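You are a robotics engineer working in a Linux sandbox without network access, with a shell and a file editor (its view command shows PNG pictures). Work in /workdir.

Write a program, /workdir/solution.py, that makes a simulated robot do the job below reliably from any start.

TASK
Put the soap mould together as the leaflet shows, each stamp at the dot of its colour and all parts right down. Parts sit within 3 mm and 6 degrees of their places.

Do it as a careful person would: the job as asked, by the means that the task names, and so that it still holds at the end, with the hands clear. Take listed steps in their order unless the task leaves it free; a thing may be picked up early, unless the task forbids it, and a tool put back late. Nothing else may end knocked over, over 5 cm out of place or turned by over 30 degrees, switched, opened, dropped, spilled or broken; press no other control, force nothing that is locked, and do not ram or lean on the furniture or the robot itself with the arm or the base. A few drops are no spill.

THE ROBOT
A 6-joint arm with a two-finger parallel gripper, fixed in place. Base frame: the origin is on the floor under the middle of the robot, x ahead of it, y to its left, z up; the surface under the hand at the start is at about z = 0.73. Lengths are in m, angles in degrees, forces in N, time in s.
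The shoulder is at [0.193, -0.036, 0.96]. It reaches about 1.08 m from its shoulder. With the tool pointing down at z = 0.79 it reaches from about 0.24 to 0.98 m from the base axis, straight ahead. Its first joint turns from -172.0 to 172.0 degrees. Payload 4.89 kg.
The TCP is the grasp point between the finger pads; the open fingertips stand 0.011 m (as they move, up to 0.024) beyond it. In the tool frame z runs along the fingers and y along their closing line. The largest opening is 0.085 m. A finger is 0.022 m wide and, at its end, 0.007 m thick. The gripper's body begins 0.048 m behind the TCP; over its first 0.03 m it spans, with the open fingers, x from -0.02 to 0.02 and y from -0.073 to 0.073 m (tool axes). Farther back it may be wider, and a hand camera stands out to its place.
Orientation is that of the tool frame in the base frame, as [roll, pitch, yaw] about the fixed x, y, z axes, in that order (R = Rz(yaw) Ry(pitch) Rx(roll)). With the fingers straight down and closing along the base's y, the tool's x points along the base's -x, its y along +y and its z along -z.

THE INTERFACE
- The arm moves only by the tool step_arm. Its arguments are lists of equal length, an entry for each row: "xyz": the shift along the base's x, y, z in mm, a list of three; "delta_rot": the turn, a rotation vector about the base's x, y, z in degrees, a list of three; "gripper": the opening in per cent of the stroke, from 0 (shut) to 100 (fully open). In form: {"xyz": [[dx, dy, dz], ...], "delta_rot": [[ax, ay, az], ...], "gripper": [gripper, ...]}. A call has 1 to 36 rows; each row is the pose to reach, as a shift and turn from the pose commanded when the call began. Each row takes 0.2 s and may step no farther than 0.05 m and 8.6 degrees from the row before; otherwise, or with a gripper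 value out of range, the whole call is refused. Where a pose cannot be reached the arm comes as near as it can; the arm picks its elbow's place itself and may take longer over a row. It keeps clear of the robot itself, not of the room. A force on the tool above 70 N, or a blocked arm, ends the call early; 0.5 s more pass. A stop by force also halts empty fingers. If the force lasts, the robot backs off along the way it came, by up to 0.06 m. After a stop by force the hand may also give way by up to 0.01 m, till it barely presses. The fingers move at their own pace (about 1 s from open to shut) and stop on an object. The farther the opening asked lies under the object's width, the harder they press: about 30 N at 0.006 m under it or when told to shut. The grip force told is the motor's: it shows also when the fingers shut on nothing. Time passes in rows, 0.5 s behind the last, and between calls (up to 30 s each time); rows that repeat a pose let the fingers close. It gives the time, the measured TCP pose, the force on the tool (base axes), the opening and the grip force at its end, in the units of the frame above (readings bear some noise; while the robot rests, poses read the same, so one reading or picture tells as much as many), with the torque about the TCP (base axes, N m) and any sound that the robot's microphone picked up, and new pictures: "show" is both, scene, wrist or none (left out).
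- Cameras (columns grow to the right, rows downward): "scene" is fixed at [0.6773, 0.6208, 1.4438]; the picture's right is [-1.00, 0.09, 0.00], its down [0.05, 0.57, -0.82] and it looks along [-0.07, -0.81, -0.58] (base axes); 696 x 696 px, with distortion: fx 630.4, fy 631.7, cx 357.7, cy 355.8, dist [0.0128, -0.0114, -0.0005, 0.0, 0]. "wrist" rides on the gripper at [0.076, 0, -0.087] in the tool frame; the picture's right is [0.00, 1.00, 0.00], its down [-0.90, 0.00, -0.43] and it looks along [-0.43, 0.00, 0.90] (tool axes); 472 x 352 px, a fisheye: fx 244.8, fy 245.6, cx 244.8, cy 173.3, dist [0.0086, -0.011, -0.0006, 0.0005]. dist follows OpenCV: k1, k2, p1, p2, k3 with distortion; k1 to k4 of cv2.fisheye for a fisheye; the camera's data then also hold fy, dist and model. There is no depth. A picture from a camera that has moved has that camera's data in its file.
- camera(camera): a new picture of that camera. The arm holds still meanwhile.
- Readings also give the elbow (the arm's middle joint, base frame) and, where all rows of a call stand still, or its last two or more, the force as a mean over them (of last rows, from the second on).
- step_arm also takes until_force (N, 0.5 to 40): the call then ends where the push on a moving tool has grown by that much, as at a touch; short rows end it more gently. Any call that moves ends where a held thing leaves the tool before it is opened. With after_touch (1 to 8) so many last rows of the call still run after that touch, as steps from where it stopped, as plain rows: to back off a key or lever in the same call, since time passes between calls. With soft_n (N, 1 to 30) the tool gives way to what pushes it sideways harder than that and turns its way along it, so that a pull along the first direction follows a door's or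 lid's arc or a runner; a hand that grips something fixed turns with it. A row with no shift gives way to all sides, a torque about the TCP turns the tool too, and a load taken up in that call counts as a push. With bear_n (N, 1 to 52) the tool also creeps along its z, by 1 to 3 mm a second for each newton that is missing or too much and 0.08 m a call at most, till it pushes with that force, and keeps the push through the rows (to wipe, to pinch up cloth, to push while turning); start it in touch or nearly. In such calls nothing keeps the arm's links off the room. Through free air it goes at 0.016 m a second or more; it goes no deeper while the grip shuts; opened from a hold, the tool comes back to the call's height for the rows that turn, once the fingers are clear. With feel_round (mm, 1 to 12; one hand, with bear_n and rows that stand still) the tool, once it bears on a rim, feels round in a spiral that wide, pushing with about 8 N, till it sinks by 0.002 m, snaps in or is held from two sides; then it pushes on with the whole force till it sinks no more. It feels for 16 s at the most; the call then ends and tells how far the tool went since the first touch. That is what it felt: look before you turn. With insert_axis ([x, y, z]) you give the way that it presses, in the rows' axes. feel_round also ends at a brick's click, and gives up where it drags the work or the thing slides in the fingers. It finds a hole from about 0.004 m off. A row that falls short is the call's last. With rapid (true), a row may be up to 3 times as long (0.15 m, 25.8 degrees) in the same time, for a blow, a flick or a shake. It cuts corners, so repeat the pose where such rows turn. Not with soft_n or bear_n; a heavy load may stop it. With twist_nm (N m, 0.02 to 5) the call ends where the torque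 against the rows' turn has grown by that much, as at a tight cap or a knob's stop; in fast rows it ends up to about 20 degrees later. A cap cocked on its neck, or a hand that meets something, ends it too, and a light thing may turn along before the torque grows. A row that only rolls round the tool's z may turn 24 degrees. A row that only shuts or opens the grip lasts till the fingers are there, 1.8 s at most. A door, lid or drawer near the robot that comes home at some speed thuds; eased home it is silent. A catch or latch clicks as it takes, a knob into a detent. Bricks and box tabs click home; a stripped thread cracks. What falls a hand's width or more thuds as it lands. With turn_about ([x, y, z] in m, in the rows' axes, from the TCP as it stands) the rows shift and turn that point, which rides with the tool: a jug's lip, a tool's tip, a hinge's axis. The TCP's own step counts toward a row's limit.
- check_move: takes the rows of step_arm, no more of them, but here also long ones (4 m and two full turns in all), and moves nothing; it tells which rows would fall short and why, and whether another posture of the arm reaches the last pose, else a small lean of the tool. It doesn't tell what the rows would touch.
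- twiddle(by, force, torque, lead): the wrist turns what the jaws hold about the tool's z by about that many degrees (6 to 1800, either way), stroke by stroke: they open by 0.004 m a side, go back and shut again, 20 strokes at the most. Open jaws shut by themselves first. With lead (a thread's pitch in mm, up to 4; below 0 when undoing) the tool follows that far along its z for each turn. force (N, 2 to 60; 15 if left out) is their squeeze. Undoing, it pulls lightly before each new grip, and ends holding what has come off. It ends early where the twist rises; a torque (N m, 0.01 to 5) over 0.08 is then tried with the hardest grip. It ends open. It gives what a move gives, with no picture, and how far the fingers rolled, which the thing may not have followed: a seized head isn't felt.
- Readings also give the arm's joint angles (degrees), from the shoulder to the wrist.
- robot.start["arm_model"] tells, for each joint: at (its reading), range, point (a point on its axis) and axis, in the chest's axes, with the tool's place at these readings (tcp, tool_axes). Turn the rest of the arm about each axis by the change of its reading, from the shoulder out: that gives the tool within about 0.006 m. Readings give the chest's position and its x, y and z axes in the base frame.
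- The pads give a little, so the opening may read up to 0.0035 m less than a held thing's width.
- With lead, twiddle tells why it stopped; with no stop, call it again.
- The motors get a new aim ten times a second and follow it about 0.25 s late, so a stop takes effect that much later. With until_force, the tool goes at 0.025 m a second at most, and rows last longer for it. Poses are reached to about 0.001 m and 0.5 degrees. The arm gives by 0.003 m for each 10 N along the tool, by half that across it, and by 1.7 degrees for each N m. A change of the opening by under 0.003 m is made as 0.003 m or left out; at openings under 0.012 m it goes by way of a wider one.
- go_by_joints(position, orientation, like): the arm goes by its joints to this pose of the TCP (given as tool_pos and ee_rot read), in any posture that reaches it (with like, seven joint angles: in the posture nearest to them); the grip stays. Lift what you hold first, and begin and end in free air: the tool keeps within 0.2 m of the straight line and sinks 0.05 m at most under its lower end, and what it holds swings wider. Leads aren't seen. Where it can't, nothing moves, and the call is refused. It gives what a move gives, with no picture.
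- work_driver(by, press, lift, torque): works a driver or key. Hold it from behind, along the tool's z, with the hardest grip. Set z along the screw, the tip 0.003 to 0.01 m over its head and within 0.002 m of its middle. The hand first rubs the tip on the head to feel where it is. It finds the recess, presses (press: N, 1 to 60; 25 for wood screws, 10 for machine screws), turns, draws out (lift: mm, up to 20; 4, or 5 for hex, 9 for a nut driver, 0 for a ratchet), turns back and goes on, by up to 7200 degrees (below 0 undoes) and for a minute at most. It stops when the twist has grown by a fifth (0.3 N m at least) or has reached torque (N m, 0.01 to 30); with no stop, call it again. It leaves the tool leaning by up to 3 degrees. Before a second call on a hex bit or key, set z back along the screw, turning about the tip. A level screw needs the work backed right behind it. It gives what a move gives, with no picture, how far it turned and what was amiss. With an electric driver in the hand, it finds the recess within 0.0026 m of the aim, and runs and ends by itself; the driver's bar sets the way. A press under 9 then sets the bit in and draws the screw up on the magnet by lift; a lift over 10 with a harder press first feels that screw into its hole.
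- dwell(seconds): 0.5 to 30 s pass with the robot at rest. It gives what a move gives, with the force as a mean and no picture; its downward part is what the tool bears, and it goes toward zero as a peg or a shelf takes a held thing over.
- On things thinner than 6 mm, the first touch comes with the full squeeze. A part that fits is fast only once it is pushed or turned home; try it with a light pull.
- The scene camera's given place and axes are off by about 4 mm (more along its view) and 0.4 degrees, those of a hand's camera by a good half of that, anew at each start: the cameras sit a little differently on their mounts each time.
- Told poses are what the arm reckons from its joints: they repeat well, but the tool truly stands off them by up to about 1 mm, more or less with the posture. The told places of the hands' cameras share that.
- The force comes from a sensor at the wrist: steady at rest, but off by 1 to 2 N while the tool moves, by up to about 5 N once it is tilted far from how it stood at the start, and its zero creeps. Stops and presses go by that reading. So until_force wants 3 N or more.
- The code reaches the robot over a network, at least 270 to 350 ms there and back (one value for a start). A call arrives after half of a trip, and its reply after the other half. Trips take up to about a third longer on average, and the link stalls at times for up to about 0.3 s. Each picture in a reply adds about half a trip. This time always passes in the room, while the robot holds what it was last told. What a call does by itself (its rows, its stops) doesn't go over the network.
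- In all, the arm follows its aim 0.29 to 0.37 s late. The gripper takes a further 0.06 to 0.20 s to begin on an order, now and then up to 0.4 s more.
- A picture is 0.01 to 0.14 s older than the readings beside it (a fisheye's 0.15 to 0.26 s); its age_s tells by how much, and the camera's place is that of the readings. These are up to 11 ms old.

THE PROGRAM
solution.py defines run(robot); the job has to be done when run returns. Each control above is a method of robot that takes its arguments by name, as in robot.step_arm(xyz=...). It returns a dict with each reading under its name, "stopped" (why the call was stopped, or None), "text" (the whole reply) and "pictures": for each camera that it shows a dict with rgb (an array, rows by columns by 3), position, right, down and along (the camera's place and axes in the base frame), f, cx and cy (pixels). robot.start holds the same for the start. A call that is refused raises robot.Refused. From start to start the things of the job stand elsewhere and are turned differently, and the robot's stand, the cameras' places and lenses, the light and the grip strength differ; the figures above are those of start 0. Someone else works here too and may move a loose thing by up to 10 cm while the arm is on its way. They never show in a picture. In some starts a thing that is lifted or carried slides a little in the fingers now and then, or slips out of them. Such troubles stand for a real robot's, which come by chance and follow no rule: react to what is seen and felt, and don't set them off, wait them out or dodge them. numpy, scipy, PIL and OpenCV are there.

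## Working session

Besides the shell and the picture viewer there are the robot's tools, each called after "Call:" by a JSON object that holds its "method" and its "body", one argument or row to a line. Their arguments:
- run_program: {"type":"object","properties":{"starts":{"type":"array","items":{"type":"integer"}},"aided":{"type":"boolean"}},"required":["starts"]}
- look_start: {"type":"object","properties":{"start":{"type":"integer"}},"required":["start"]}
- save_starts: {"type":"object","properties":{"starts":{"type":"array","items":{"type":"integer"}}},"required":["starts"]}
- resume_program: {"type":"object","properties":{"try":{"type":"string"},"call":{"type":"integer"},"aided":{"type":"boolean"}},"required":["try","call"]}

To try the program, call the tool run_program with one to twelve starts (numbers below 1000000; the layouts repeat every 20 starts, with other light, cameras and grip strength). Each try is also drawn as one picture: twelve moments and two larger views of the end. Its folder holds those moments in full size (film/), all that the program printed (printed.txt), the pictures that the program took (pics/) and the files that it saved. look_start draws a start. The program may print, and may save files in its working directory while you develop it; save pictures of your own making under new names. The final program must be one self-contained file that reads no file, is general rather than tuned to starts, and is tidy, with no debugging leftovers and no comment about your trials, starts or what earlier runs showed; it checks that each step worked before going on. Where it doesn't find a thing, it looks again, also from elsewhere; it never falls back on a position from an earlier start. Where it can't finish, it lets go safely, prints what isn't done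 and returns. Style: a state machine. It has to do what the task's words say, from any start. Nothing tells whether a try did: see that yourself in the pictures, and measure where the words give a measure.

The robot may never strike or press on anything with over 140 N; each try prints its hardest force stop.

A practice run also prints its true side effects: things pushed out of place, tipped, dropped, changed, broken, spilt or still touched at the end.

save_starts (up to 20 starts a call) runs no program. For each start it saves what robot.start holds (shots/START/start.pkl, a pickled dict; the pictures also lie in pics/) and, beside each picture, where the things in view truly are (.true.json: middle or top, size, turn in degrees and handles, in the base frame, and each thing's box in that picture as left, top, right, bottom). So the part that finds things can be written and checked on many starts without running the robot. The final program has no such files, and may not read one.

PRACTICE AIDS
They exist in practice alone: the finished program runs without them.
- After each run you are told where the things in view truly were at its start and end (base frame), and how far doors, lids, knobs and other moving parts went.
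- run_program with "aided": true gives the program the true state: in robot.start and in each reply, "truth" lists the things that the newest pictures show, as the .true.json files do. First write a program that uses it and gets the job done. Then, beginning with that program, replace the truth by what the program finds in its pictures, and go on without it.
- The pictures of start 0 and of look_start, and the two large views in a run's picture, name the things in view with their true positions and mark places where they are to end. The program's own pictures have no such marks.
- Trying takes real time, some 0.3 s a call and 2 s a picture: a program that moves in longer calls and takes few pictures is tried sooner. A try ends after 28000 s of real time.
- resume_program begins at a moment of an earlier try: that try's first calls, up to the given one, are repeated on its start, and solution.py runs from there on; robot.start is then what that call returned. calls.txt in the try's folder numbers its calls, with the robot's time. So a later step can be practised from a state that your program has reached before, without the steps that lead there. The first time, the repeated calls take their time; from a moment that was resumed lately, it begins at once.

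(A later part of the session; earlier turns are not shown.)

```bash
cd /workdir && cat src/d_arm.py src/e_kit.py src/f_find.py
```

```text
# ---------------------------------------------------------------- the arm

DOWN = turn("y", 180)


def tip_reach(opening):
    """How far the fingertips stand beyond the TCP; they swing forward as the jaws close."""
    return np.sqrt(57.5 ** 2 - (opening / 2 - 5.7) ** 2) - 33.0


def finger_boxes(opening, closed=None):
    """Boxes in the tool frame round the gripper, or round all that it sweeps while closing so far."""
    closed = opening if closed is None else closed
    inner, outer, tip, drawn_back = closed / 2, opening / 2, tip_reach(closed), tip_reach(opening)
    fingers = [box(width, (side * inner, side * (outer + thickness)), (drawn_back - back, tip - front))
               for width, thickness, front, back in ((22, 8, 0, 7), (22, 15, 6, 38), (36, 31, 38, 60))
               for side in (1, -1)]
    return np.array(fingers + [box(40, 2 * max(outer + 31, 62), (-95, tip - 62)), box(76, 86, (-160, -68))])


def hand_boxes(opening, closed=None, approach=0.0):
    """The gripper with its camera and its plug, drawn out backward by the length of an approach."""
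    boxes = np.vstack([finger_boxes(opening, closed),
                       [box((38, 90), 30, (-135, -79)), box((-70, -38), 38, (-170, -100))]])
    boxes[:, 0, 2] -= approach
    return boxes


class Kinematics:
    """Closed-form model of the arm with the elbow up, its lengths taken from the robot's own data."""

    def __init__(self, start):
        model = start["arm_model"]
        points = np.array(model["point"]) * 1000
        side = np.array(model["axis"][1])
        self.base = np.array(start["chest position"]) * 1000 + points[0]
        self.upper, self.fore = (np.linalg.norm(np.cross(points[j] - points[i], side))
                                 for i, j in ((1, 3), (3, 4)))
        self.offset = (points[5] - points[0]) @ side
        self.link = abs((points[6] - points[5]) @ np.array(model["axis"][5]))
        self.hand = (np.array(model["tcp"]) * 1000 - points[5]) @ np.array(model["axis"][6])
        limits = np.delete(np.array(model["range"]), 2, 0) + [4, -4]
        limits[2, 0], limits[4] = 14, (25, 155)
        self.limits = np.radians(limits)

    def _plane(self, first):
        zero = np.zeros_like(first)
        return (np.stack([np.cos(first), np.sin(first), zero], -1),
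                np.stack([-np.sin(first), np.cos(first), zero], -1))

    def solve(self, tools):
        """Joint angles for tool poses, and whether each pose is within reach."""
        across, axis = tools[..., :3, 0], tools[..., :3, 2]
        wrist = tools[..., :3, 3] - self.hand * axis - self.base
        radius = np.maximum(np.hypot(wrist[..., 0], wrist[..., 1]), self.offset)
        first = np.arctan2(wrist[..., 1], wrist[..., 0]) - np.arcsin(self.offset / radius)
        out, side = self._plane(first)
        link = unit(np.cross(axis, side))
        end = wrist - self.link * link
        far, high = np.sum(end * out, -1), end[..., 2]
        bend = np.arccos(np.clip((far ** 2 + high ** 2 - self.upper ** 2 - self.fore ** 2)
                                 / (2 * self.upper * self.fore), -1, 1))
        second = np.arctan2(far, high) - np.arctan2(self.fore * np.sin(bend),
                                                    self.upper + self.fore * np.cos(bend))
        fourth = second + bend - np.arctan2(-link[..., 2], np.sum(link * out, -1))
        fifth = np.arccos(np.clip(np.sum(axis * side, -1), -1, 1))
        sixth = np.arctan2(np.sum(np.cross(across, link) * axis, -1), -np.sum(link * across, -1))
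        joints = np.stack([first, second, bend, fourth, fifth, sixth], -1)
        within = np.all((joints > self.limits[:, 0]) & (joints < self.limits[:, 1]), -1)
        return joints, within & (far > 230)

    def reaches(self, tools):
        return self.solve(np.asarray(tools))[1]

    def _chain(self, joints):
        out, side = self._plane(joints[:, 0])
        _, second, bend, fourth, fifth, _ = joints.T[..., None]

        def leaning(angle):
            return np.sin(angle) * out + np.cos(angle) * UP

        elbow = self.base + self.upper * leaning(second)
        end = elbow + self.fore * leaning(second + bend)
        link = leaning(second + bend - fourth + np.pi / 2)
        axis = np.sin(fifth) * np.cross(side, link) + np.cos(fifth) * side
        return elbow, end, end + self.offset * side, link, axis

    def tools(self, joints):
        _, _, knee, link, axis = self._chain(joints)
        across = -link * np.cos(joints[:, 5:]) - np.cross(axis, link) * np.sin(joints[:, 5:])
        tools = np.tile(np.eye(4), (len(joints), 1, 1))
        tools[:, :3] = np.stack([across, np.cross(axis, across), axis,
                                 knee + self.link * link + self.hand * axis], -1)
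        return tools

    def balls(self, tools):
        """For each tool pose the centres of balls that enclose the forearm and the wrist, and their radii."""
        elbow, end, knee, link, axis = self._chain(self.solve(tools)[0])
        wrist = knee + self.link * link
        centres = np.stack([*np.linspace(elbow, end, 7), (end + knee) / 2, knee, knee - 20 * link,
                            wrist, wrist + 50 * axis, wrist + 95 * axis], 1)
        return centres, np.r_[np.full(10, 58.0), 52, 48, 44]

    def swing(self, start, end):
        """Close-set poses from start to end, nearly on a line, with the wrist turning as its joints allow."""
        first, last = self.solve(np.array([start, end]))[0]
        count = int(max(gap_between(start, end)[0] / 15, np.degrees(abs(last - first).max()) / 3)) + 1
        shares = np.arange(1, count + 1)[:, None] / count
        tools = self.tools(first + shares * (last - first))
        line = start[:3, 3] + shares * (end[:3, 3] - start[:3, 3])
        tools = moved(tools, (line - tools[:, :3, 3]) * (0.5, 0.5, 1))
        tools[-1] = end
        return tools


def straight(start, end, step):
    """Poses on the straight way to the end, so many mm apart; a degree counts as 5.5 mm."""
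    twist = to_twist(inverse(start) @ end)
    length = max(np.linalg.norm(twist[:3]), np.degrees(np.linalg.norm(twist[3:])) * 5.5)
    count = int(length / step) + 1
    return [start @ from_twist(twist * (i + 1) / count) for i in range(count)]


class Arm:
    """Moves the tool along given poses and keeps the latest readings."""

    def __init__(self, robot):
        self.robot = robot
        self.model = Kinematics(robot.start)
        self._read(robot.start)
        self.aim = self.tool.copy()
        self.jaws = 85.0

    def _read(self, reply):
        rotation = Rotation.from_euler("xyz", reply["ee_rot"], degrees=True).as_matrix()
        self.tool = pose(np.array(reply["tool_pos"]) * 1000, rotation)
        self.force = np.array(reply["ft_force"])
        self.moment = np.array(reply["moment"])
        self.opening = reply["opening"] * 1000
        self.squeeze = reply["gripper_force"]
        self.reply = reply

    def run(self, rows, **options):
        """Steps through the poses; says whether the last one was reached without a stop."""
        for start in range(0, len(rows), 36):
            chunk = np.array(rows[start:start + 36])
            turns = Rotation.from_matrix(chunk[:, :3, :3] @ self.aim[:3, :3].T)
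            self._read(self.robot.step_arm(xyz=(chunk[:, :3, 3] - self.aim[:3, 3]).tolist(),
                                           delta_rot=turns.as_rotvec(degrees=True).tolist(),
                                           gripper=[self.jaws / 0.85] * len(chunk), **options))
            distance, angle = gap_between(self.tool, chunk[-1])
            if self.reply["stopped"] or distance > 8 or angle > 4:
                self.aim = self.tool.copy()
                return False
            self.aim = chunk[-1]
        return True

    def go(self, target, step=20.0, **options):
        return self.run(straight(self.aim, target, step), **options)

    def follow(self, path):
        """Goes along close-set poses in the longest rows that are allowed."""
        rows, last = [], self.aim
        for here, ahead in zip(path, [*path[1:], None]):
            if ahead is None or np.any(np.array(gap_between(last, ahead)) > (40, 7.5)):
                rows += straight(last, here, 44)
                last = here
        return self.run(rows)

    def set_jaws(self, opening):
        self.jaws = float(np.clip(opening, 0, 85))
        self.run([self.aim] * 2)


# ---------------------------------------------------------------- the kit

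TABLE_Z = 730.0
STAND, FLIPPED, ON_X, ON_Y = np.eye(4), turn("x", 180), turn("y", 90), turn("x", 90)
ON_EITHER_X, ON_EITHER_Y = (ON_X, ON_X.T), (ON_Y, ON_Y.T)
HALF_TURNS = (STAND, turn("z", 180))


def about(height, rotation):
    """A turn about a point on the z axis."""
    return shift(z=height) @ rotation @ shift(z=-height)


@dataclass
class Kind:
    name: str
    rests: tuple = (STAND,)        # the ways it may be found lying
    twins: tuple = ()              # turns that leave it looking nearly the same
    stands: tuple = ()             # the ways it may be set down on the table
    grips: tuple = ()              # blocks of it that the jaws may take, and across which axis
    symmetries: tuple = HALF_TURNS
    entry: float = 0.0             # how deep it goes into its seat
    weight: float = 0.2


KINDS = {
    BED: Kind("mould bed"),
    STAMP_BOARD: Kind("stamp board"),
    WALL_BOARD: Kind("wall board"),
    STAMP: Kind("stamp", (STAND, ON_X, ON_Y), [about(9.25, FLIPPED)],
                (STAND, *ON_EITHER_X, FLIPPED), [(STAMP.solids[0], 1), (STAMP.solids[0], 0)],
                entry=5),
    LONG_WALL: Kind("long wall", (STAND, ON_Y), [about(22.5, turn(axis, 180)) for axis in "xyz"],
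                    (STAND, *ON_EITHER_X, *ON_EITHER_Y), [(LONG_WALL.bounds, 1), (LONG_WALL.bounds, 2)],
                    symmetries=(STAND,), entry=5, weight=1.5),
    SHORT_WALL: Kind("short wall", (STAND, ON_X, ON_Y), [about(20, FLIPPED)],
                     (STAND, *ON_EITHER_Y, *ON_EITHER_X), [(SHORT_WALL.bounds, axis) for axis in range(3)],
                     entry=40),
    DIVIDER: Kind("divider", (STAND, ON_X, ON_Y, FLIPPED), (), ON_EITHER_X,
                  [(box(4, 24, (20, 56)), 0), (DIVIDER.solids[0], 0),
                   (DIVIDER.solids[0], 1), (DIVIDER.solids[2], 1)], entry=40),
    YOKE: Kind("yoke", (STAND, ON_X, ON_Y, FLIPPED), (), (STAND, *ON_EITHER_Y, *ON_EITHER_X),
               [(YOKE.solids[0], 0), (YOKE.solids[0], 2)], entry=22, weight=1.0),
    PIN: Kind("pin", (STAND, ON_Y), (), (ON_Y,), [(box(16.8, 10, (53.5, 69)), 0)],
              symmetries=[turn("z", angle) for angle in range(0, 360, 30)], entry=53.5),
}
STAMP_COLOURS = ("purple", "green", "yellow", "pink")
KIT = [(LONG_WALL, "wood", 2), *((STAMP, colour, 1) for colour in STAMP_COLOURS),
       (SHORT_WALL, "wood", 2), (YOKE, "yellow", 2), (PIN, "red", 4), (DIVIDER, "white", 3)]
RACK_PLACES = ([(DIVIDER, "white", shift(x, 50, 12)) for x in (-65, 0, 65)]
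               + [(PIN, "red", shift(x, 130, 12)) for x in (-81, -27, 27, 81)])


@dataclass(eq=False)
class Seat:
    """A part's place on the bed, and the step of the leaflet that fills it."""
    step: int
    shape: Shape
    colour: str
    place: np.ndarray
    part: Thing = None

    @property
    def name(self):
        return (self.colour + " " if self.shape is STAMP else "") + KINDS[self.shape].name

    def poses(self, bed):
        return bed.pose @ self.place @ np.array(KINDS[self.shape].symmetries)

    def misfit(self, part, bed):
        """How far (mm, degrees) the part is from this seat."""
        poses = self.poses(bed)
        distance = np.linalg.norm(part.centre - part.at(poses[0]).centre)
        if self.shape is PIN:
            return distance, np.degrees(np.arccos(min(part.pose[2, 2], 1)))
        return distance, min(gap_between(part.pose, place)[1] for place in poses)


def leaflet(dots):
    """The seats in the leaflet's order, given the colours of the dots along the bed."""
    wall_top = GROOVE_FLOOR + LONG_WALL.size[2]
    steps = [
        [(STAMP, colour, shift(x, 0, GROOVE_FLOOR)) for x, colour in zip(POCKETS, dots)],
        [(LONG_WALL, "wood", turn("z", angle) @ shift(0, -GROOVE_Y, GROOVE_FLOOR)) for angle in (180, 0)],
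        [(PIN, "red", shift(x, y, wall_top - KINDS[PIN].entry))
         for y in (GROOVE_Y, -GROOVE_Y) for x in (-HOLE_X, HOLE_X)],
        [(SHORT_WALL, "wood", shift(x, 0, BED_TOP)) for x in (-END_X, END_X)],
        [(DIVIDER, "white", shift(x, 0, BED_TOP)) for x in SLOTS],
        [(YOKE, "yellow", shift(x, 0, wall_top - KINDS[YOKE].entry)) for x in (-END_X, END_X)],
    ]
    return [Seat(number, *seat) for number, step in enumerate(steps) for seat in step]


# ---------------------------------------------------------------- finding things

def disc(radius):
    return cv2.getStructuringElement(cv2.MORPH_ELLIPSE, (2 * radius + 1, 2 * radius + 1))


def colour_map(view, colours):
    smooth = cv2.GaussianBlur(view.rgb, (0, 0), 0.7)
    return sum(view.camera.chance(colour, smooth) for colour in colours)


def vote(views, maps, points):
    """The mean of the views' maps at the points; a single view counts half."""
    total, count = np.zeros(points.shape[:-1], np.float32), 0
    for view, values in zip(views, maps):
        rows, columns, seen = view.locate(points)
        total += values[rows, columns] * seen
        count = count + seen
    return total / np.maximum(count, min(2, len(views)))


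class Plan:
    """A grid of level points round a frame's origin."""

    def __init__(self, frame, length, depth, cell):
        self.frame, self.cell = frame, cell
        self.low, self.size = np.array([-length / 2, -depth / 2]), (length // cell, depth // cell)
        self.local = grid(box(length, depth, 0), cell).reshape(*self.size, 3)
        self.points = apply(frame, self.local)

    def read(self, values, points):
        cells = ((apply(inverse(self.frame), points)[..., :2] - self.low) // self.cell).astype(int)
        return values[tuple(np.clip(cells[..., a], 0, self.size[a] - 1) for a in (0, 1))]


class Table(Plan):
    """How far each place lies inside the table top, and how far from the tall things behind the bed."""

    def __init__(self, frame, views):
        super().__init__(frame, 1800, 1200, 6)
        share = vote(views, [colour_map(view, ("table", "board")) for view in views], self.points)
        under_bed = np.all(abs(self.local[..., :2]) < BED.size[:2] / 2 + 12, -1)
        labels, _ = ndimage.label(ndimage.binary_opening(share > 0.45, disc(2)) | under_bed)
        bare = np.uint8(labels == labels[under_bed][0])
        top = cv2.fillConvexPoly(np.zeros_like(bare), cv2.convexHull(cv2.findNonZero(bare)), 1) > 0
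        low = ndimage.binary_fill_holes(cv2.morphologyEx(bare, cv2.MORPH_CLOSE, disc(14)))
        tall = np.logical_or.accumulate(~low & (self.local[..., 1] > 110), 1)
        self.inside = ndimage.distance_transform_edt(top & ~tall) * self.cell
        self.room = ndimage.distance_transform_edt(~tall) * self.cell

    def mask(self, view):
        """The pixels of a view that have the table top behind them."""
        rows, columns, seen = view.locate(self.points[self.inside > 0])
        mask = np.zeros(view.usable.shape, np.uint8)
        mask[rows[seen], columns[seen]] = 1
        return cv2.morphologyEx(mask, cv2.MORPH_CLOSE, disc(12))


def flat_places(shape, colours, views, plan, count=1):
    """The likeliest level places of a big flat thing, but for a half turn, each with its score."""
    seen = vote(views, [colour_map(view, colours) for view in views], plan.points + UP * shape.solids[0, 1, 2])
    span = int(np.linalg.norm(shape.size) / 2 / plan.cell) + 6
    offsets = (np.indices((2 * span + 1,) * 2).transpose(1, 2, 0) - span) * plan.cell
    yaws, scores, places = range(0, 180, 3), [], []
    for yaw in yaws:
        beyond = np.max(abs(offsets @ turn("z", yaw)[:2, :2]) - shape.size[:2] / 2, -1)
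        inner, outer = beyond < 0, (beyond > 0) & (beyond < 25)
        scores.append(cv2.filter2D(seen, -1, np.float32(inner / inner.sum() - outer / outer.sum())))
    scores = np.array(scores)
    for _ in range(count):
        yaw, row, column = np.unravel_index(scores.argmax(), scores.shape)
        places.append((scores.max(), plan.frame @ shift(*plan.local[row, column]) @ turn("z", yaws[yaw])))
        scores[:, np.linalg.norm(plan.local - plan.local[row, column], axis=-1) < shape.size[:2].min()] = -1
    return places


def find_boards(views, table, known):
    """The two boards, told apart by their racks."""
    fits = []
    for _, place in flat_places(WALL_BOARD, ("board",), views, table, 2):
        tries = [Thing(shape, "board", place @ half) for shape in (STAMP_BOARD, WALL_BOARD) for half in HALF_TURNS]
        near = views_of(tries[0], views)
        for board in tries * bool(near):
            align([board], near, known, slack=LEVEL)
        fits.append([(credit(board, near, known), board) for board in tries])
    pairs = [pair for pair in itertools.product(*fits) if pair[0][1].shape is not pair[1][1].shape]
    return [board for worth, board in max(pairs, key=lambda pair: pair[0][0] + pair[1][0]) if worth > 0.05]


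def read_dots(bed, views):
    """How well the bed's dots match the stamps' colours, and in which order they do so best."""
    spots = apply(bed.pose, [grid(box(6, 6, 0), 2) + (x, DOT_Y, BED_TOP) for x in POCKETS])
    hues = unit(np.array([np.mean(TINTS[colour][:2], 0) for colour in STAMP_COLOURS]))
    likeness, count = np.zeros((4, 4)), np.full((4, 1), 1e-9)
    for view in views:
        rows, columns, seen = view.locate(spots)
        tints = tint(view.rgb[rows, columns].mean(1), view.camera.grey)
        weights = seen.all(1)[:, None] * np.linalg.norm(tints, axis=1, keepdims=True)
        likeness, count = likeness + weights * (unit(tints) @ hues.T), count + weights
    return max((np.mean((likeness / count)[range(4), order]), [STAMP_COLOURS[i] for i in order])
               for order in itertools.permutations(range(4)))


def views_of(thing, views, count=5):
    """The nearest views that show a good part of the thing."""
    points = apply(thing.pose, thing.shape.skin[::7])
    showing = [view for view in views if view.locate(points)[2].mean() > 0.35]
    return sorted(showing, key=lambda view: np.linalg.norm(view.pose[:3, 3] - thing.centre))[:count]


def credit(thing, views, others):
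    """How well the views bear out the thing, from 0 to 1: its edges and its colour both count."""
    if not views:
        return 0.0
    shares, counts = np.array([view.colour_share(thing, others) for view in views]).T
    return edge_share(thing, views, others)[0] * (shares @ counts / max(counts.sum(), 10)) ** 2


def support_gap(thing, others):
    """How far the thing floats above all that could carry it; negative where it sinks in."""
    gaps = [box_gaps((inverse(other.pose) @ thing.pose)[None], thing.shape.solids, other.shape.boxes)[0]
            for other in others]
    return min([lowest(thing.pose[None], thing.shape.solids)[0] - TABLE_Z, *gaps])


def best_twin(thing, views, others):
    """Of the poses that look nearly alike the one that fits best; in doubt the more upright one."""
    twins = [thing.at(thing.pose @ twin) for twin in (STAND, *KINDS[thing.shape].twins)]
    for twin in twins:
        align([twin], views, others, NEAR)
    return max(twins, key=lambda twin: credit(twin, views, others) + 0.05 * twin.pose[2, 2]
               + 0.06 * np.clip(support_gap(twin, others) + 1.5, -4, 0))


def confirmed(thing, views, others, slack=(3, 3, 3, 5, 5, 5)):
    """The thing with its pose refined if the views show it about where it is expected, else None."""
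    thing, views = thing.at(thing.pose), views_of(thing, views)
    if not views or any(other.shape is thing.shape and np.linalg.norm(other.centre - thing.centre) < 8
                        for other in others):
        return None
    align([thing], views, others, NEAR, slack)
    return thing if credit(thing, views, others) > 0.28 else None


class Search:
    """Finds things of known shape where several views agree on their colour."""
    FINE, HEIGHT = 2.5, 102

    def __init__(self, views, table, random):
        self.views, self.random, self.wanted = views, random, table.inside > 0
        heights = np.arange(table.cell / 2, self.HEIGHT, table.cell)
        self.voxels = np.float32(table.points[self.wanted][:, None] + heights[:, None] * UP)
        self.ground = [colour_map(view, ("table", "board", "bed")) for view in views]
        self.on_table = [table.mask(view) for view in views]
        self.pixels = []
        for view in views:
            rows, columns, seen = view.locate(self.voxels)
            self.pixels.append(np.int32(np.where(seen, rows * view.rgb.shape[1] + columns, -1)))
        self.count = np.maximum(sum(np.uint8(pixels >= 0) for pixels in self.pixels), 2)

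    def _maps(self, colour, known):
        """For each view: positive where the colour is not yet accounted for, negative on the ground."""
        maps = []
        for view, ground, on_table in zip(self.views, self.ground, self.on_table):
            taken = 1 - on_table if colour in ("wood", "white") else np.zeros_like(on_table)
            for thing in known:
                if thing.colour == colour:
                    view.paint(taken, thing)
            maps.append(np.where(cv2.dilate(taken, disc(2)), 0, colour_map(view, (colour,)) - ground))
        return maps

    def _clusters(self, maps):
        """Groups of voxels that most views see in the colour, the weightiest first."""
        votes = sum(np.append(cv2.dilate(values, disc(1)), 0)[pixels]
                    for values, pixels in zip(maps, self.pixels)) / self.count
        hull = np.zeros((*self.wanted.shape, votes.shape[1]), bool)
        hull[self.wanted] = votes > 0.45
        labels = ndimage.label(hull, np.ones((3, 3, 3)))[0][self.wanted]
        weights = np.bincount(labels.ravel(), np.maximum(votes, 0).ravel() ** 3)[1:]
        return [self.voxels[labels == label + 1] for label in np.argsort(-weights)[:4] if weights[label] > 3]

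    def _climb(self, shape, rest, seeds, low, volume):
        """Random search for the pose that puts the shape's skin in the voted volume and its halo outside."""
        middle = shape.skin.mean(0)
        samples = np.float32(np.vstack([self.random.choice(shape.skin, 80), self.random.choice(shape.halo, 60)])
                             - middle)
        radii = np.sqrt(np.sum(shape.size ** 2) - shape.size ** 2) / 2
        centres = self.random.choice(seeds, 2500) + self.random.normal(0, 2, (2500, 3))
        turns = Rotation.from_euler("z", self.random.uniform(0, 7, (2500, 1))).as_matrix() @ rest[:3, :3]
        for spread in (6, 5, 4, 3, 2.5, 2, 1.5, 1, 0.7, 0):
            below = (turns[:, 2] @ (corners(shape.solids) - middle).T).min(1)
            centres[:, 2] = np.maximum(centres[:, 2], TABLE_Z - below)
            cells = (samples @ np.float32(transposed(turns)) + np.float32(centres - low)[:, None]) / self.FINE
            values = volume.take(np.ravel_multi_index(np.int32(cells).T, volume.shape, mode="clip"))
            scores = values[:80].mean(0) - 0.4 * np.maximum(values[80:], 0).mean(0)
            best = np.repeat(np.argsort(-scores)[:30], 10)
            nudge = self.random.normal(0, spread, (300, 6)) * (np.arange(300) % 10 > 0)[:, None]
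            centres = centres[best] + nudge[:, :3] * 0.7
            turns = turns[best] @ Rotation.from_rotvec(nudge[:, 3:] / radii).as_matrix()
        return scores.max(), pose(centres[0], turns[0]) @ shift(*-middle)

    def find(self, shape, colour, known):
        """One more thing of this shape and colour besides the known ones, or None."""
        maps = self._maps(colour, known)
        best, best_credit = None, 0.22
        for seeds in self._clusters(maps):
            bounds = np.array([seeds.min(0) - 15, seeds.max(0) + 15], float)
            counts = np.ceil((bounds[1] - bounds[0]) / self.FINE).astype(int)
            bounds[1] = bounds[0] + counts * self.FINE
            if np.linalg.norm(bounds[1] - bounds[0]) < np.ptp(shape.skin, axis=0).max():
                continue
            points = np.float32(grid(bounds, self.FINE)).reshape(*counts, 3)
            near = [i for i, view in enumerate(self.views) if view.locate(seeds)[2].any()]
            volume = vote([self.views[i] for i in near], [maps[i] for i in near], points)
            guesses = [self._climb(shape, rest, seeds, bounds[0], volume) for rest in KINDS[shape].rests]
            for score, place in guesses:
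                thing = Thing(shape, colour, place)
                views = views_of(thing, self.views)
                if score < max(0.1, 0.75 * max(s for s, _ in guesses)) or len(views) < 2:
                    continue
                align([thing], views, known)
                thing = best_twin(thing, views, known)
                worth = credit(thing, views, known)
                fresh = vote(self.views, maps, apply(thing.pose, shape.skin)).mean()
                if DEBUG: print('   ', KINDS[shape].name, colour, len(seeds), round(score, 2), 'credit', round(worth, 2), 'fresh', round(fresh, 2), thing.centre, thing.pose[2, :3], len(views))
                if worth > best_credit and fresh > 0.25 and support_gap(thing, known) < 12:
                    best, best_credit = thing, worth
            if best_credit > 0.45:
                break
        return best


DEBUG = False
```

```bash
cd /workdir && cat src/g_plan.py
```

```text
# ---------------------------------------------------------------- room to move

AMPLE = 25.0        # gaps are not told apart beyond this
APPROACH = 45.0     # the hand comes in and leaves along its fingers from this far
OVERHEAD = 828.0    # what travels stays above this height, clear of all that stands on the table


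def box_gaps(poses, own, other):
    """The least gap between boxes at each pose and other boxes, along the best separating axis."""
    turns, axes = poses[:, :3, :3], np.broadcast_to(np.eye(3), (len(poses), 3, 3))
    crossed = np.cross(axes[:, :, None], transposed(turns)[:, None]).reshape(-1, 9, 3)
    axes = transposed(np.concatenate([axes, transposed(turns), unit(crossed + 1e-6)], 1))
    apart = (apply_each(poses, own.mean(1)) @ axes)[:, :, None] - (other.mean(1) @ axes)[:, None]
    spans = ((np.ptp(own, axis=1) @ abs(transposed(turns) @ axes))[:, :, None]
             + (np.ptp(other, axis=1) @ abs(axes))[:, None])
    return (abs(apart) - spans / 2).max(3).min((1, 2))


def ball_gaps(centres, radii, boxes):
    """The least gap between each row of balls and the boxes."""
    outside = np.maximum(abs(centres[:, :, None] - boxes.mean(1)) - np.ptp(boxes, axis=1) / 2, 0)
    return (np.linalg.norm(outside, axis=3).min(2) - radii).min(1)


class Space:
    """The room that the table, the tall things behind it and the things on it leave."""

    def __init__(self, model, table, things):
        self.model, self.table, self.things = model, table, things

    def _tall_gap(self, points, radii=0.0):
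        return (self.table.read(self.table.room, points) - radii - 15).min(1) if self.table else AMPLE

    def thing_gaps(self, poses, boxes):
        points = apply_each(poses, corners(boxes))
        low, high, gaps = points.min(1) - AMPLE, points.max(1) + AMPLE, np.full(len(poses), AMPLE)
        for thing in self.things:
            extent = apply(thing.pose, corners(thing.shape.bounds))
            near = np.flatnonzero(np.all((low < extent.max(0)) & (high > extent.min(0)), 1))
            for rows in np.array_split(near, len(near) // 500 + 1):
                gaps[rows] = np.minimum(gaps[rows],
                                        box_gaps(inverse(thing.pose) @ poses[rows], boxes, thing.shape.solids))
        return np.minimum(gaps, self._tall_gap(points))

    def gaps(self, poses, boxes):
        return np.minimum(self.thing_gaps(poses, boxes), lowest(poses, boxes) - TABLE_Z)

    def arm_clear(self, tools, held=None):
        """Whether the arm reaches each pose with its wrist and forearm clear of everything."""
        centres, radii = self.model.balls(tools)
        gaps = np.minimum((centres[..., 2] - radii).min(1) - TABLE_Z, self._tall_gap(centres, radii))
        for thing in self.things:
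            gaps = np.minimum(gaps, ball_gaps(apply(inverse(thing.pose), centres), radii, thing.shape.bounds[None]))
        if held:
            local = np.einsum("nij,nkj->nki", np.linalg.inv(tools @ held.pose)[:, :3, :3],
                              centres - (tools @ held.pose)[:, None, :3, 3])
            gaps = np.minimum(gaps, ball_gaps(local, radii, held.shape.bounds[None]))
        return self.model.reaches(tools) & (gaps > 10)

    def raised(self, tool, height):
        """The pose raised to the height, and drawn in as far as the arm needs to reach it."""
        inward = unit((self.model.base - tool[:3, 3]) * (1, 1, 0))
        tries = np.array([moved(tool, UP * max(height - tool[2, 3], 0) + inward * d) for d in range(0, 300, 15)])
        return tries[self.model.reaches(tries).argmax()]

    def route(self, start, end, opening, held=None):
        """The lowest free way between two poses, or None. A held thing is given in the tool frame."""
        bodies = [(STAND, hand_boxes(opening))] + ([(held.pose, held.shape.solids)] if held else [])

        def least(measure, tools):
            return np.min([measure(tools @ place, boxes) for place, boxes in bodies], 0)

        ends = np.array([start, end])
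        margin = min(10, least(self.gaps, ends).min() - 1)
        swing = self.model.swing(start, end)
        overhead = OVERHEAD + np.max(swing[:, 2, 3] - least(lowest, swing))
        nearby = gap_between(start, end)[0] < 50 and gap_between(start, end)[1] < 20
        for height in [0] * int(nearby) + [overhead + extra for extra in (0, 40, 100, 170, 240)]:
            up, over = (self.raised(tool, height) for tool in ends)
            path = np.array([*straight(start, up, 15), *self.model.swing(up, over), *straight(over, end, 15)])
            beyond = np.linalg.norm(path[:, :3, 3] - start[:3, 3], axis=1) > 30
            if least(self.gaps, path).min() > margin and self.arm_clear(path[beyond], held).all():
                return path
        return None


def lowest(poses, boxes):
    return apply_each(poses, corners(boxes))[..., 2].min(1)


# ---------------------------------------------------------------- grasps

@dataclass
class Grasps:
    """Tool poses in a part's frame that pinch one width of it, with what each costs."""
    tools: np.ndarray
    costs: np.ndarray
    width: float
    opening: float

    def only(self, rows, extra=0.0):
        return Grasps(self.tools[rows], (self.costs + extra)[rows], self.width, self.opening)


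@functools.cache
def grasps_of(shape):
    """Every way to pinch the shape with enough of the pads, the hand clear of it."""
    kind, families = KINDS[shape], []
    for block, axis in kind.grips:
        size, axes = block[1] - block[0], np.roll(np.eye(3), 1 - axis, 0)
        width = size[axis]
        steps = np.maximum(size / 10, 2)
        counts = np.where(np.arange(3) == axis, 0, (size / 2 + 4) // steps)
        tips = block.mean(0) + np.array(list(itertools.product(*(
            np.arange(-n, n + 1) * step for n, step in zip(counts, steps)))))
        turns = [pose(rotation=axes.T) @ turn("y", pitch) @ side @ shift(z=-tip_reach(width))
                 for pitch in range(0, 360, 15) for side in HALF_TURNS]
        tools = np.array([moved(np.array(turns), tip) for tip in tips]).reshape(-1, 4, 4)
        pad = grid(box(22, 0, (tip_reach(width) - 30, tip_reach(width))), 2)
        points = apply_each(np.float32(tools), np.float32(pad))
        touching = np.all((points > block[0]) & (points < block[1]), 2)
        area = touching.sum(1) * 4.0
        middle = np.einsum("nk,nki->ni", touching, points) * 4 / np.maximum(area, 1)[:, None]
        depth = tip_reach(width) - touching @ pad[:, 2] * 4 / np.maximum(area, 1)
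        aside = abs(touching @ pad[:, 0]) * 4 / np.maximum(area, 1)
        lever = np.linalg.norm((middle - shape.centre) * np.where(shape.size > 50, 1, 0.2), axis=1)
        costs = (np.maximum(np.log(260 / np.maximum(area, 1)), 0) * 1.5 + np.maximum(depth - 9, 0) / 4
                 + aside / 4 + lever * (0.02 + kind.weight / 50))
        tools, costs = tools[area >= 8], costs[area >= 8]
        hand = hand_boxes(width + 8, approach=APPROACH)
        clear = np.concatenate([(box_gaps(some, hand[:4], shape.solids) > 3)
                                & (box_gaps(some, hand[4:], shape.solids) > 3.9)
                                for some in np.array_split(tools, 12)])
        families.append(Grasps(tools[clear], costs[clear], width, min(width + 16, 85)))
    return families


def strain(model, tools):
    """What speaks against tool poses: a lean of the hand, and joints near the ends of their travel."""
    joints, reached = model.solve(tools)
    spare = np.degrees(np.minimum(joints - model.limits[:, 0], model.limits[:, 1] - joints)).min(1)
    lean = np.degrees(np.arccos(np.clip(-tools[:, 2, 2], -1, 1)))
    return np.where(reached & (lean < 68), (lean / 35) ** 2 + np.maximum(12 - spare, 0) / 8, np.inf)


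def hand_costs(space, tools, width, opening, rise, held=None):
    """What it costs to bring the hand to each pose, work the jaws and lift; infinite where it cannot."""
    model = space.model
    costs = strain(model, tools)
    rows = np.flatnonzero(np.isfinite(costs))
    fine = model.reaches(tools[rows] @ shift(z=-APPROACH)) & model.reaches(moved(tools[rows], UP * rise))
    rows = rows[fine]
    gaps = space.gaps(tools[rows], hand_boxes(opening, width, APPROACH))
    rows, gaps = rows[gaps > 0.6], gaps[gaps > 0.6]
    fine = space.arm_clear(tools[rows])
    result = np.full(len(tools), np.inf)
    result[rows[fine]] = (costs[rows] + np.maximum(1 - gaps / 6, 0) ** 2 * 3)[fine]
    return result


@dataclass
class Move:
    """One transfer of a part: how it is taken, and where it goes. Without a seat it goes on the table."""
    cost: float
    grasp: np.ndarray
    width: float
    opening: float
    target: np.ndarray
    seat: Seat = None


class Planner:
    """Finds the next transfer on a part's way into one of the seats."""

    def __init__(self, space, bed, seats, whim, random):
        self.space, self.bed, self.seats = space, bed, seats
        self.whim, self.random = whim, random

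    def takes(self, part):
        """The grasps that can take the part as it lies."""
        spins = KINDS[PIN].symmetries[:6] if part.shape is PIN else [STAND]
        rise = 40 if part.shape in (PIN, DIVIDER) and part.pose[2, 2] > 0.9 else 20
        found = []
        for family in grasps_of(part.shape):
            tools = np.concatenate([spin @ family.tools for spin in spins])
            costs = np.tile(family.costs, len(spins)) + self.whim * self.random.random(len(tools))
            level = abs((part.pose @ tools)[:, 2, 1]) < (0.3 if part.shape is PIN else 0.75)
            for opening, extra in ((family.opening, 0), (family.width + 6, 1.5)):
                grasps = Grasps(tools[level], costs[level] + extra, family.width, opening)
                more = hand_costs(self.space, part.pose @ grasps.tools, grasps.width, opening, rise)
                found.append(grasps.only(np.isfinite(more), more))
                level[level] = ~(more < 1.5)
        return [grasps for grasps in found if len(grasps.costs)]

    def _puts(self, part, families, targets, play, rise):
        """For each target pose the best move there, if there is one."""
        moves = [None] * len(targets)
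        for grasps in families:
            pitches = np.round(grasps.tools[:, :3, :3].reshape(-1, 9), 2)
            groups = np.unique(pitches, axis=0, return_inverse=True)[1].ravel()
            grasps = grasps.only(np.concatenate([rows[np.argsort(grasps.costs[rows])[:8]] for rows in (
                np.flatnonzero(groups == group) for group in np.unique(groups))]))
            tools = (targets[:, None] @ grasps.tools).reshape(-1, 4, 4)
            costs = hand_costs(self.space, tools, grasps.width, min(grasps.width + play, 85), rise)
            for i, row in enumerate(costs.reshape(len(targets), -1) + grasps.costs):
                if row.min() < (moves[i].cost if moves[i] else np.inf):
                    moves[i] = Move(row.min(), grasps.tools[row.argmin()], grasps.width, grasps.opening, targets[i])
        return moves

    def into_seat(self, part, families):
        best = None
        for seat in self.seats:
            for move in filter(None, self._puts(part, families, seat.poses(self.bed), 6, KINDS[part.shape].entry + 30)):
                joints = self.space.model.solve(np.array([part.pose, move.target]) @ move.grasp)[0]
                move.cost += abs(joints[1, 5] - joints[0, 5]) / 6 + abs(joints[1, 5]) / 10
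                if best is None or move.cost < best.cost:
                    move.seat, best = seat, move
        return best

    def _spots(self, part):
        """Poses in which the part could be set down on the bare table."""
        table, shape = self.space.table, part.shape
        points = table.points[::4, ::4][table.inside[::4, ::4] > 30]
        room = np.minimum(table.read(table.room, points) - 60, 110)
        for thing in self.space.things:
            local = apply(inverse(thing.pose), points + UP * 10)[:, None]
            room = np.minimum(room, ball_gaps(local, 0, thing.shape.bounds[None]))
        worth = room - abs(np.linalg.norm((points - self.space.model.base)[:, :2], axis=1) - 580) / 6
        targets = []
        for _ in range(3):
            point = points[worth.argmax()]
            worth[np.linalg.norm(points - point, axis=1) < 130] = -np.inf
            for stand, yaw in itertools.product(KINDS[shape].stands, range(0, 360, 30)):
                place = shift(*point) @ turn("z", heading(table.frame) + yaw) @ stand @ shift(*-shape.centre)
                targets.append(moved(place, UP * (TABLE_Z - lowest(place[None], shape.solids)[0])))
        targets = np.array(targets)
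        on_table = table.read(table.inside, apply_each(targets, corners(shape.bounds))).min(1) > 12
        return targets[on_table & (self.space.thing_gaps(targets, shape.solids) > 12)]

    def onto_table(self, part, families):
        """The moves that set the part down on the table, grouped by how it then stands, best first."""
        groups = {}
        for move in sorted(filter(None, self._puts(part, families, self._spots(part), 16, 20)),
                           key=lambda move: move.cost):
            groups.setdefault(tuple(move.target[2, :3].round()), []).append(move)
        return list(groups.values())

    def onward(self, part, families, stops):
        """The best move that brings the part into a seat with just so many stops on the table."""
        if not stops or not families:
            return self.into_seat(part, families)
        best = None
        for group in self.onto_table(part, families):
            for move in group[:5 if stops == 1 else 1]:
                there = part.at(move.target)
                later = self.onward(there, self.takes(there), stops - 1)
                if later:
                    move.cost += later.cost + 3
                    best = move if best is None or move.cost < best.cost else best
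        return best

    def plan(self, part, families=None):
        families = self.takes(part) if families is None else families
        for stops in range(3):
            move = self.onward(part, families, stops)
            if move:
                return move
        return None


# ---------------------------------------------------------------- where to look from

class Outlooks:
    """Tool poses from which the camera sees given points; it picks them to complement each other."""
    LEANS = np.array([turn("z", toward) @ turn("y", lean) @ turn("z", spin) @ DOWN
                      for lean in (0, 14, 28, 42) for toward in range(0, 360, 45 if lean else 360)
                      for spin in range(0, 360, 30)])
    NEED = np.array([1.0, 1.0, 0.7, 0.3, 0.1])

    def __init__(self, space, sample, eye, points, aims, distance, random):
        ray = (self.LEANS @ eye)[:, :3, :3] @ unit(np.array([0, -0.29, 1]))
        tools = moved(self.LEANS, -(self.LEANS @ eye)[:, :3, 3] - distance * ray)
        tools = np.concatenate([moved(tools, aim) for aim in aims])
        tools = moved(tools, UP * np.maximum(OVERHEAD - 12 - lowest(tools, hand_boxes(85)), 0)[:, None])
        tools = random.permutation(tools[np.isfinite(strain(space.model, tools))])[:900]
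        self.tools = tools[(space.gaps(tools, hand_boxes(85)) > 12) & space.arm_clear(tools)]
        self.model, self.points = space.model, points
        eyes = self.tools @ eye
        rays = points - eyes[:, None, :3, 3]
        covered = sample.locate_local(rays @ eyes[:, :3, :3])[2]
        for thing in space.things if len(aims) == 1 else ():
            local = apply(inverse(thing.pose), np.broadcast_to(points, rays.shape).reshape(-1, 3))
            covered &= ~screened(local, local - rays.reshape(-1, 3) @ thing.pose[:3, :3],
                                 thing.shape.boxes).reshape(covered.shape)
        self.worth = covered * np.minimum(distance / np.linalg.norm(rays, axis=2), 1) ** 1.5
        self.rays, self.novelty = unit(rays), np.ones(covered.shape)
        self.times_seen = np.zeros(len(points), int)

    def pick(self, start, spin=None):
        """The most telling pose still left, not too far from start; spin asks for an angle of the last joint."""
        joints = self.model.solve(self.tools)[0]
        far = abs(joints - self.model.solve(start)[0]) @ (0, 0, 0, 0.1, 0.1, 0.15)
        if spin is not None:
            far = (joints[:, 5] - np.radians(spin)) ** 2 * 4
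        need = self.NEED[np.minimum(self.times_seen, len(self.NEED) - 1)]
        best = np.argmax((self.worth * self.novelty) @ need * np.exp(-far - strain(self.model, self.tools) / 4))
        seen = self.worth[best] > 0.3
        apart = np.linalg.norm(self.rays - self.rays[best], axis=2) / 0.7
        self.novelty = np.where(seen, np.minimum(self.novelty, apart), self.novelty)
        self.times_seen += seen
        return self.tools[best]
```

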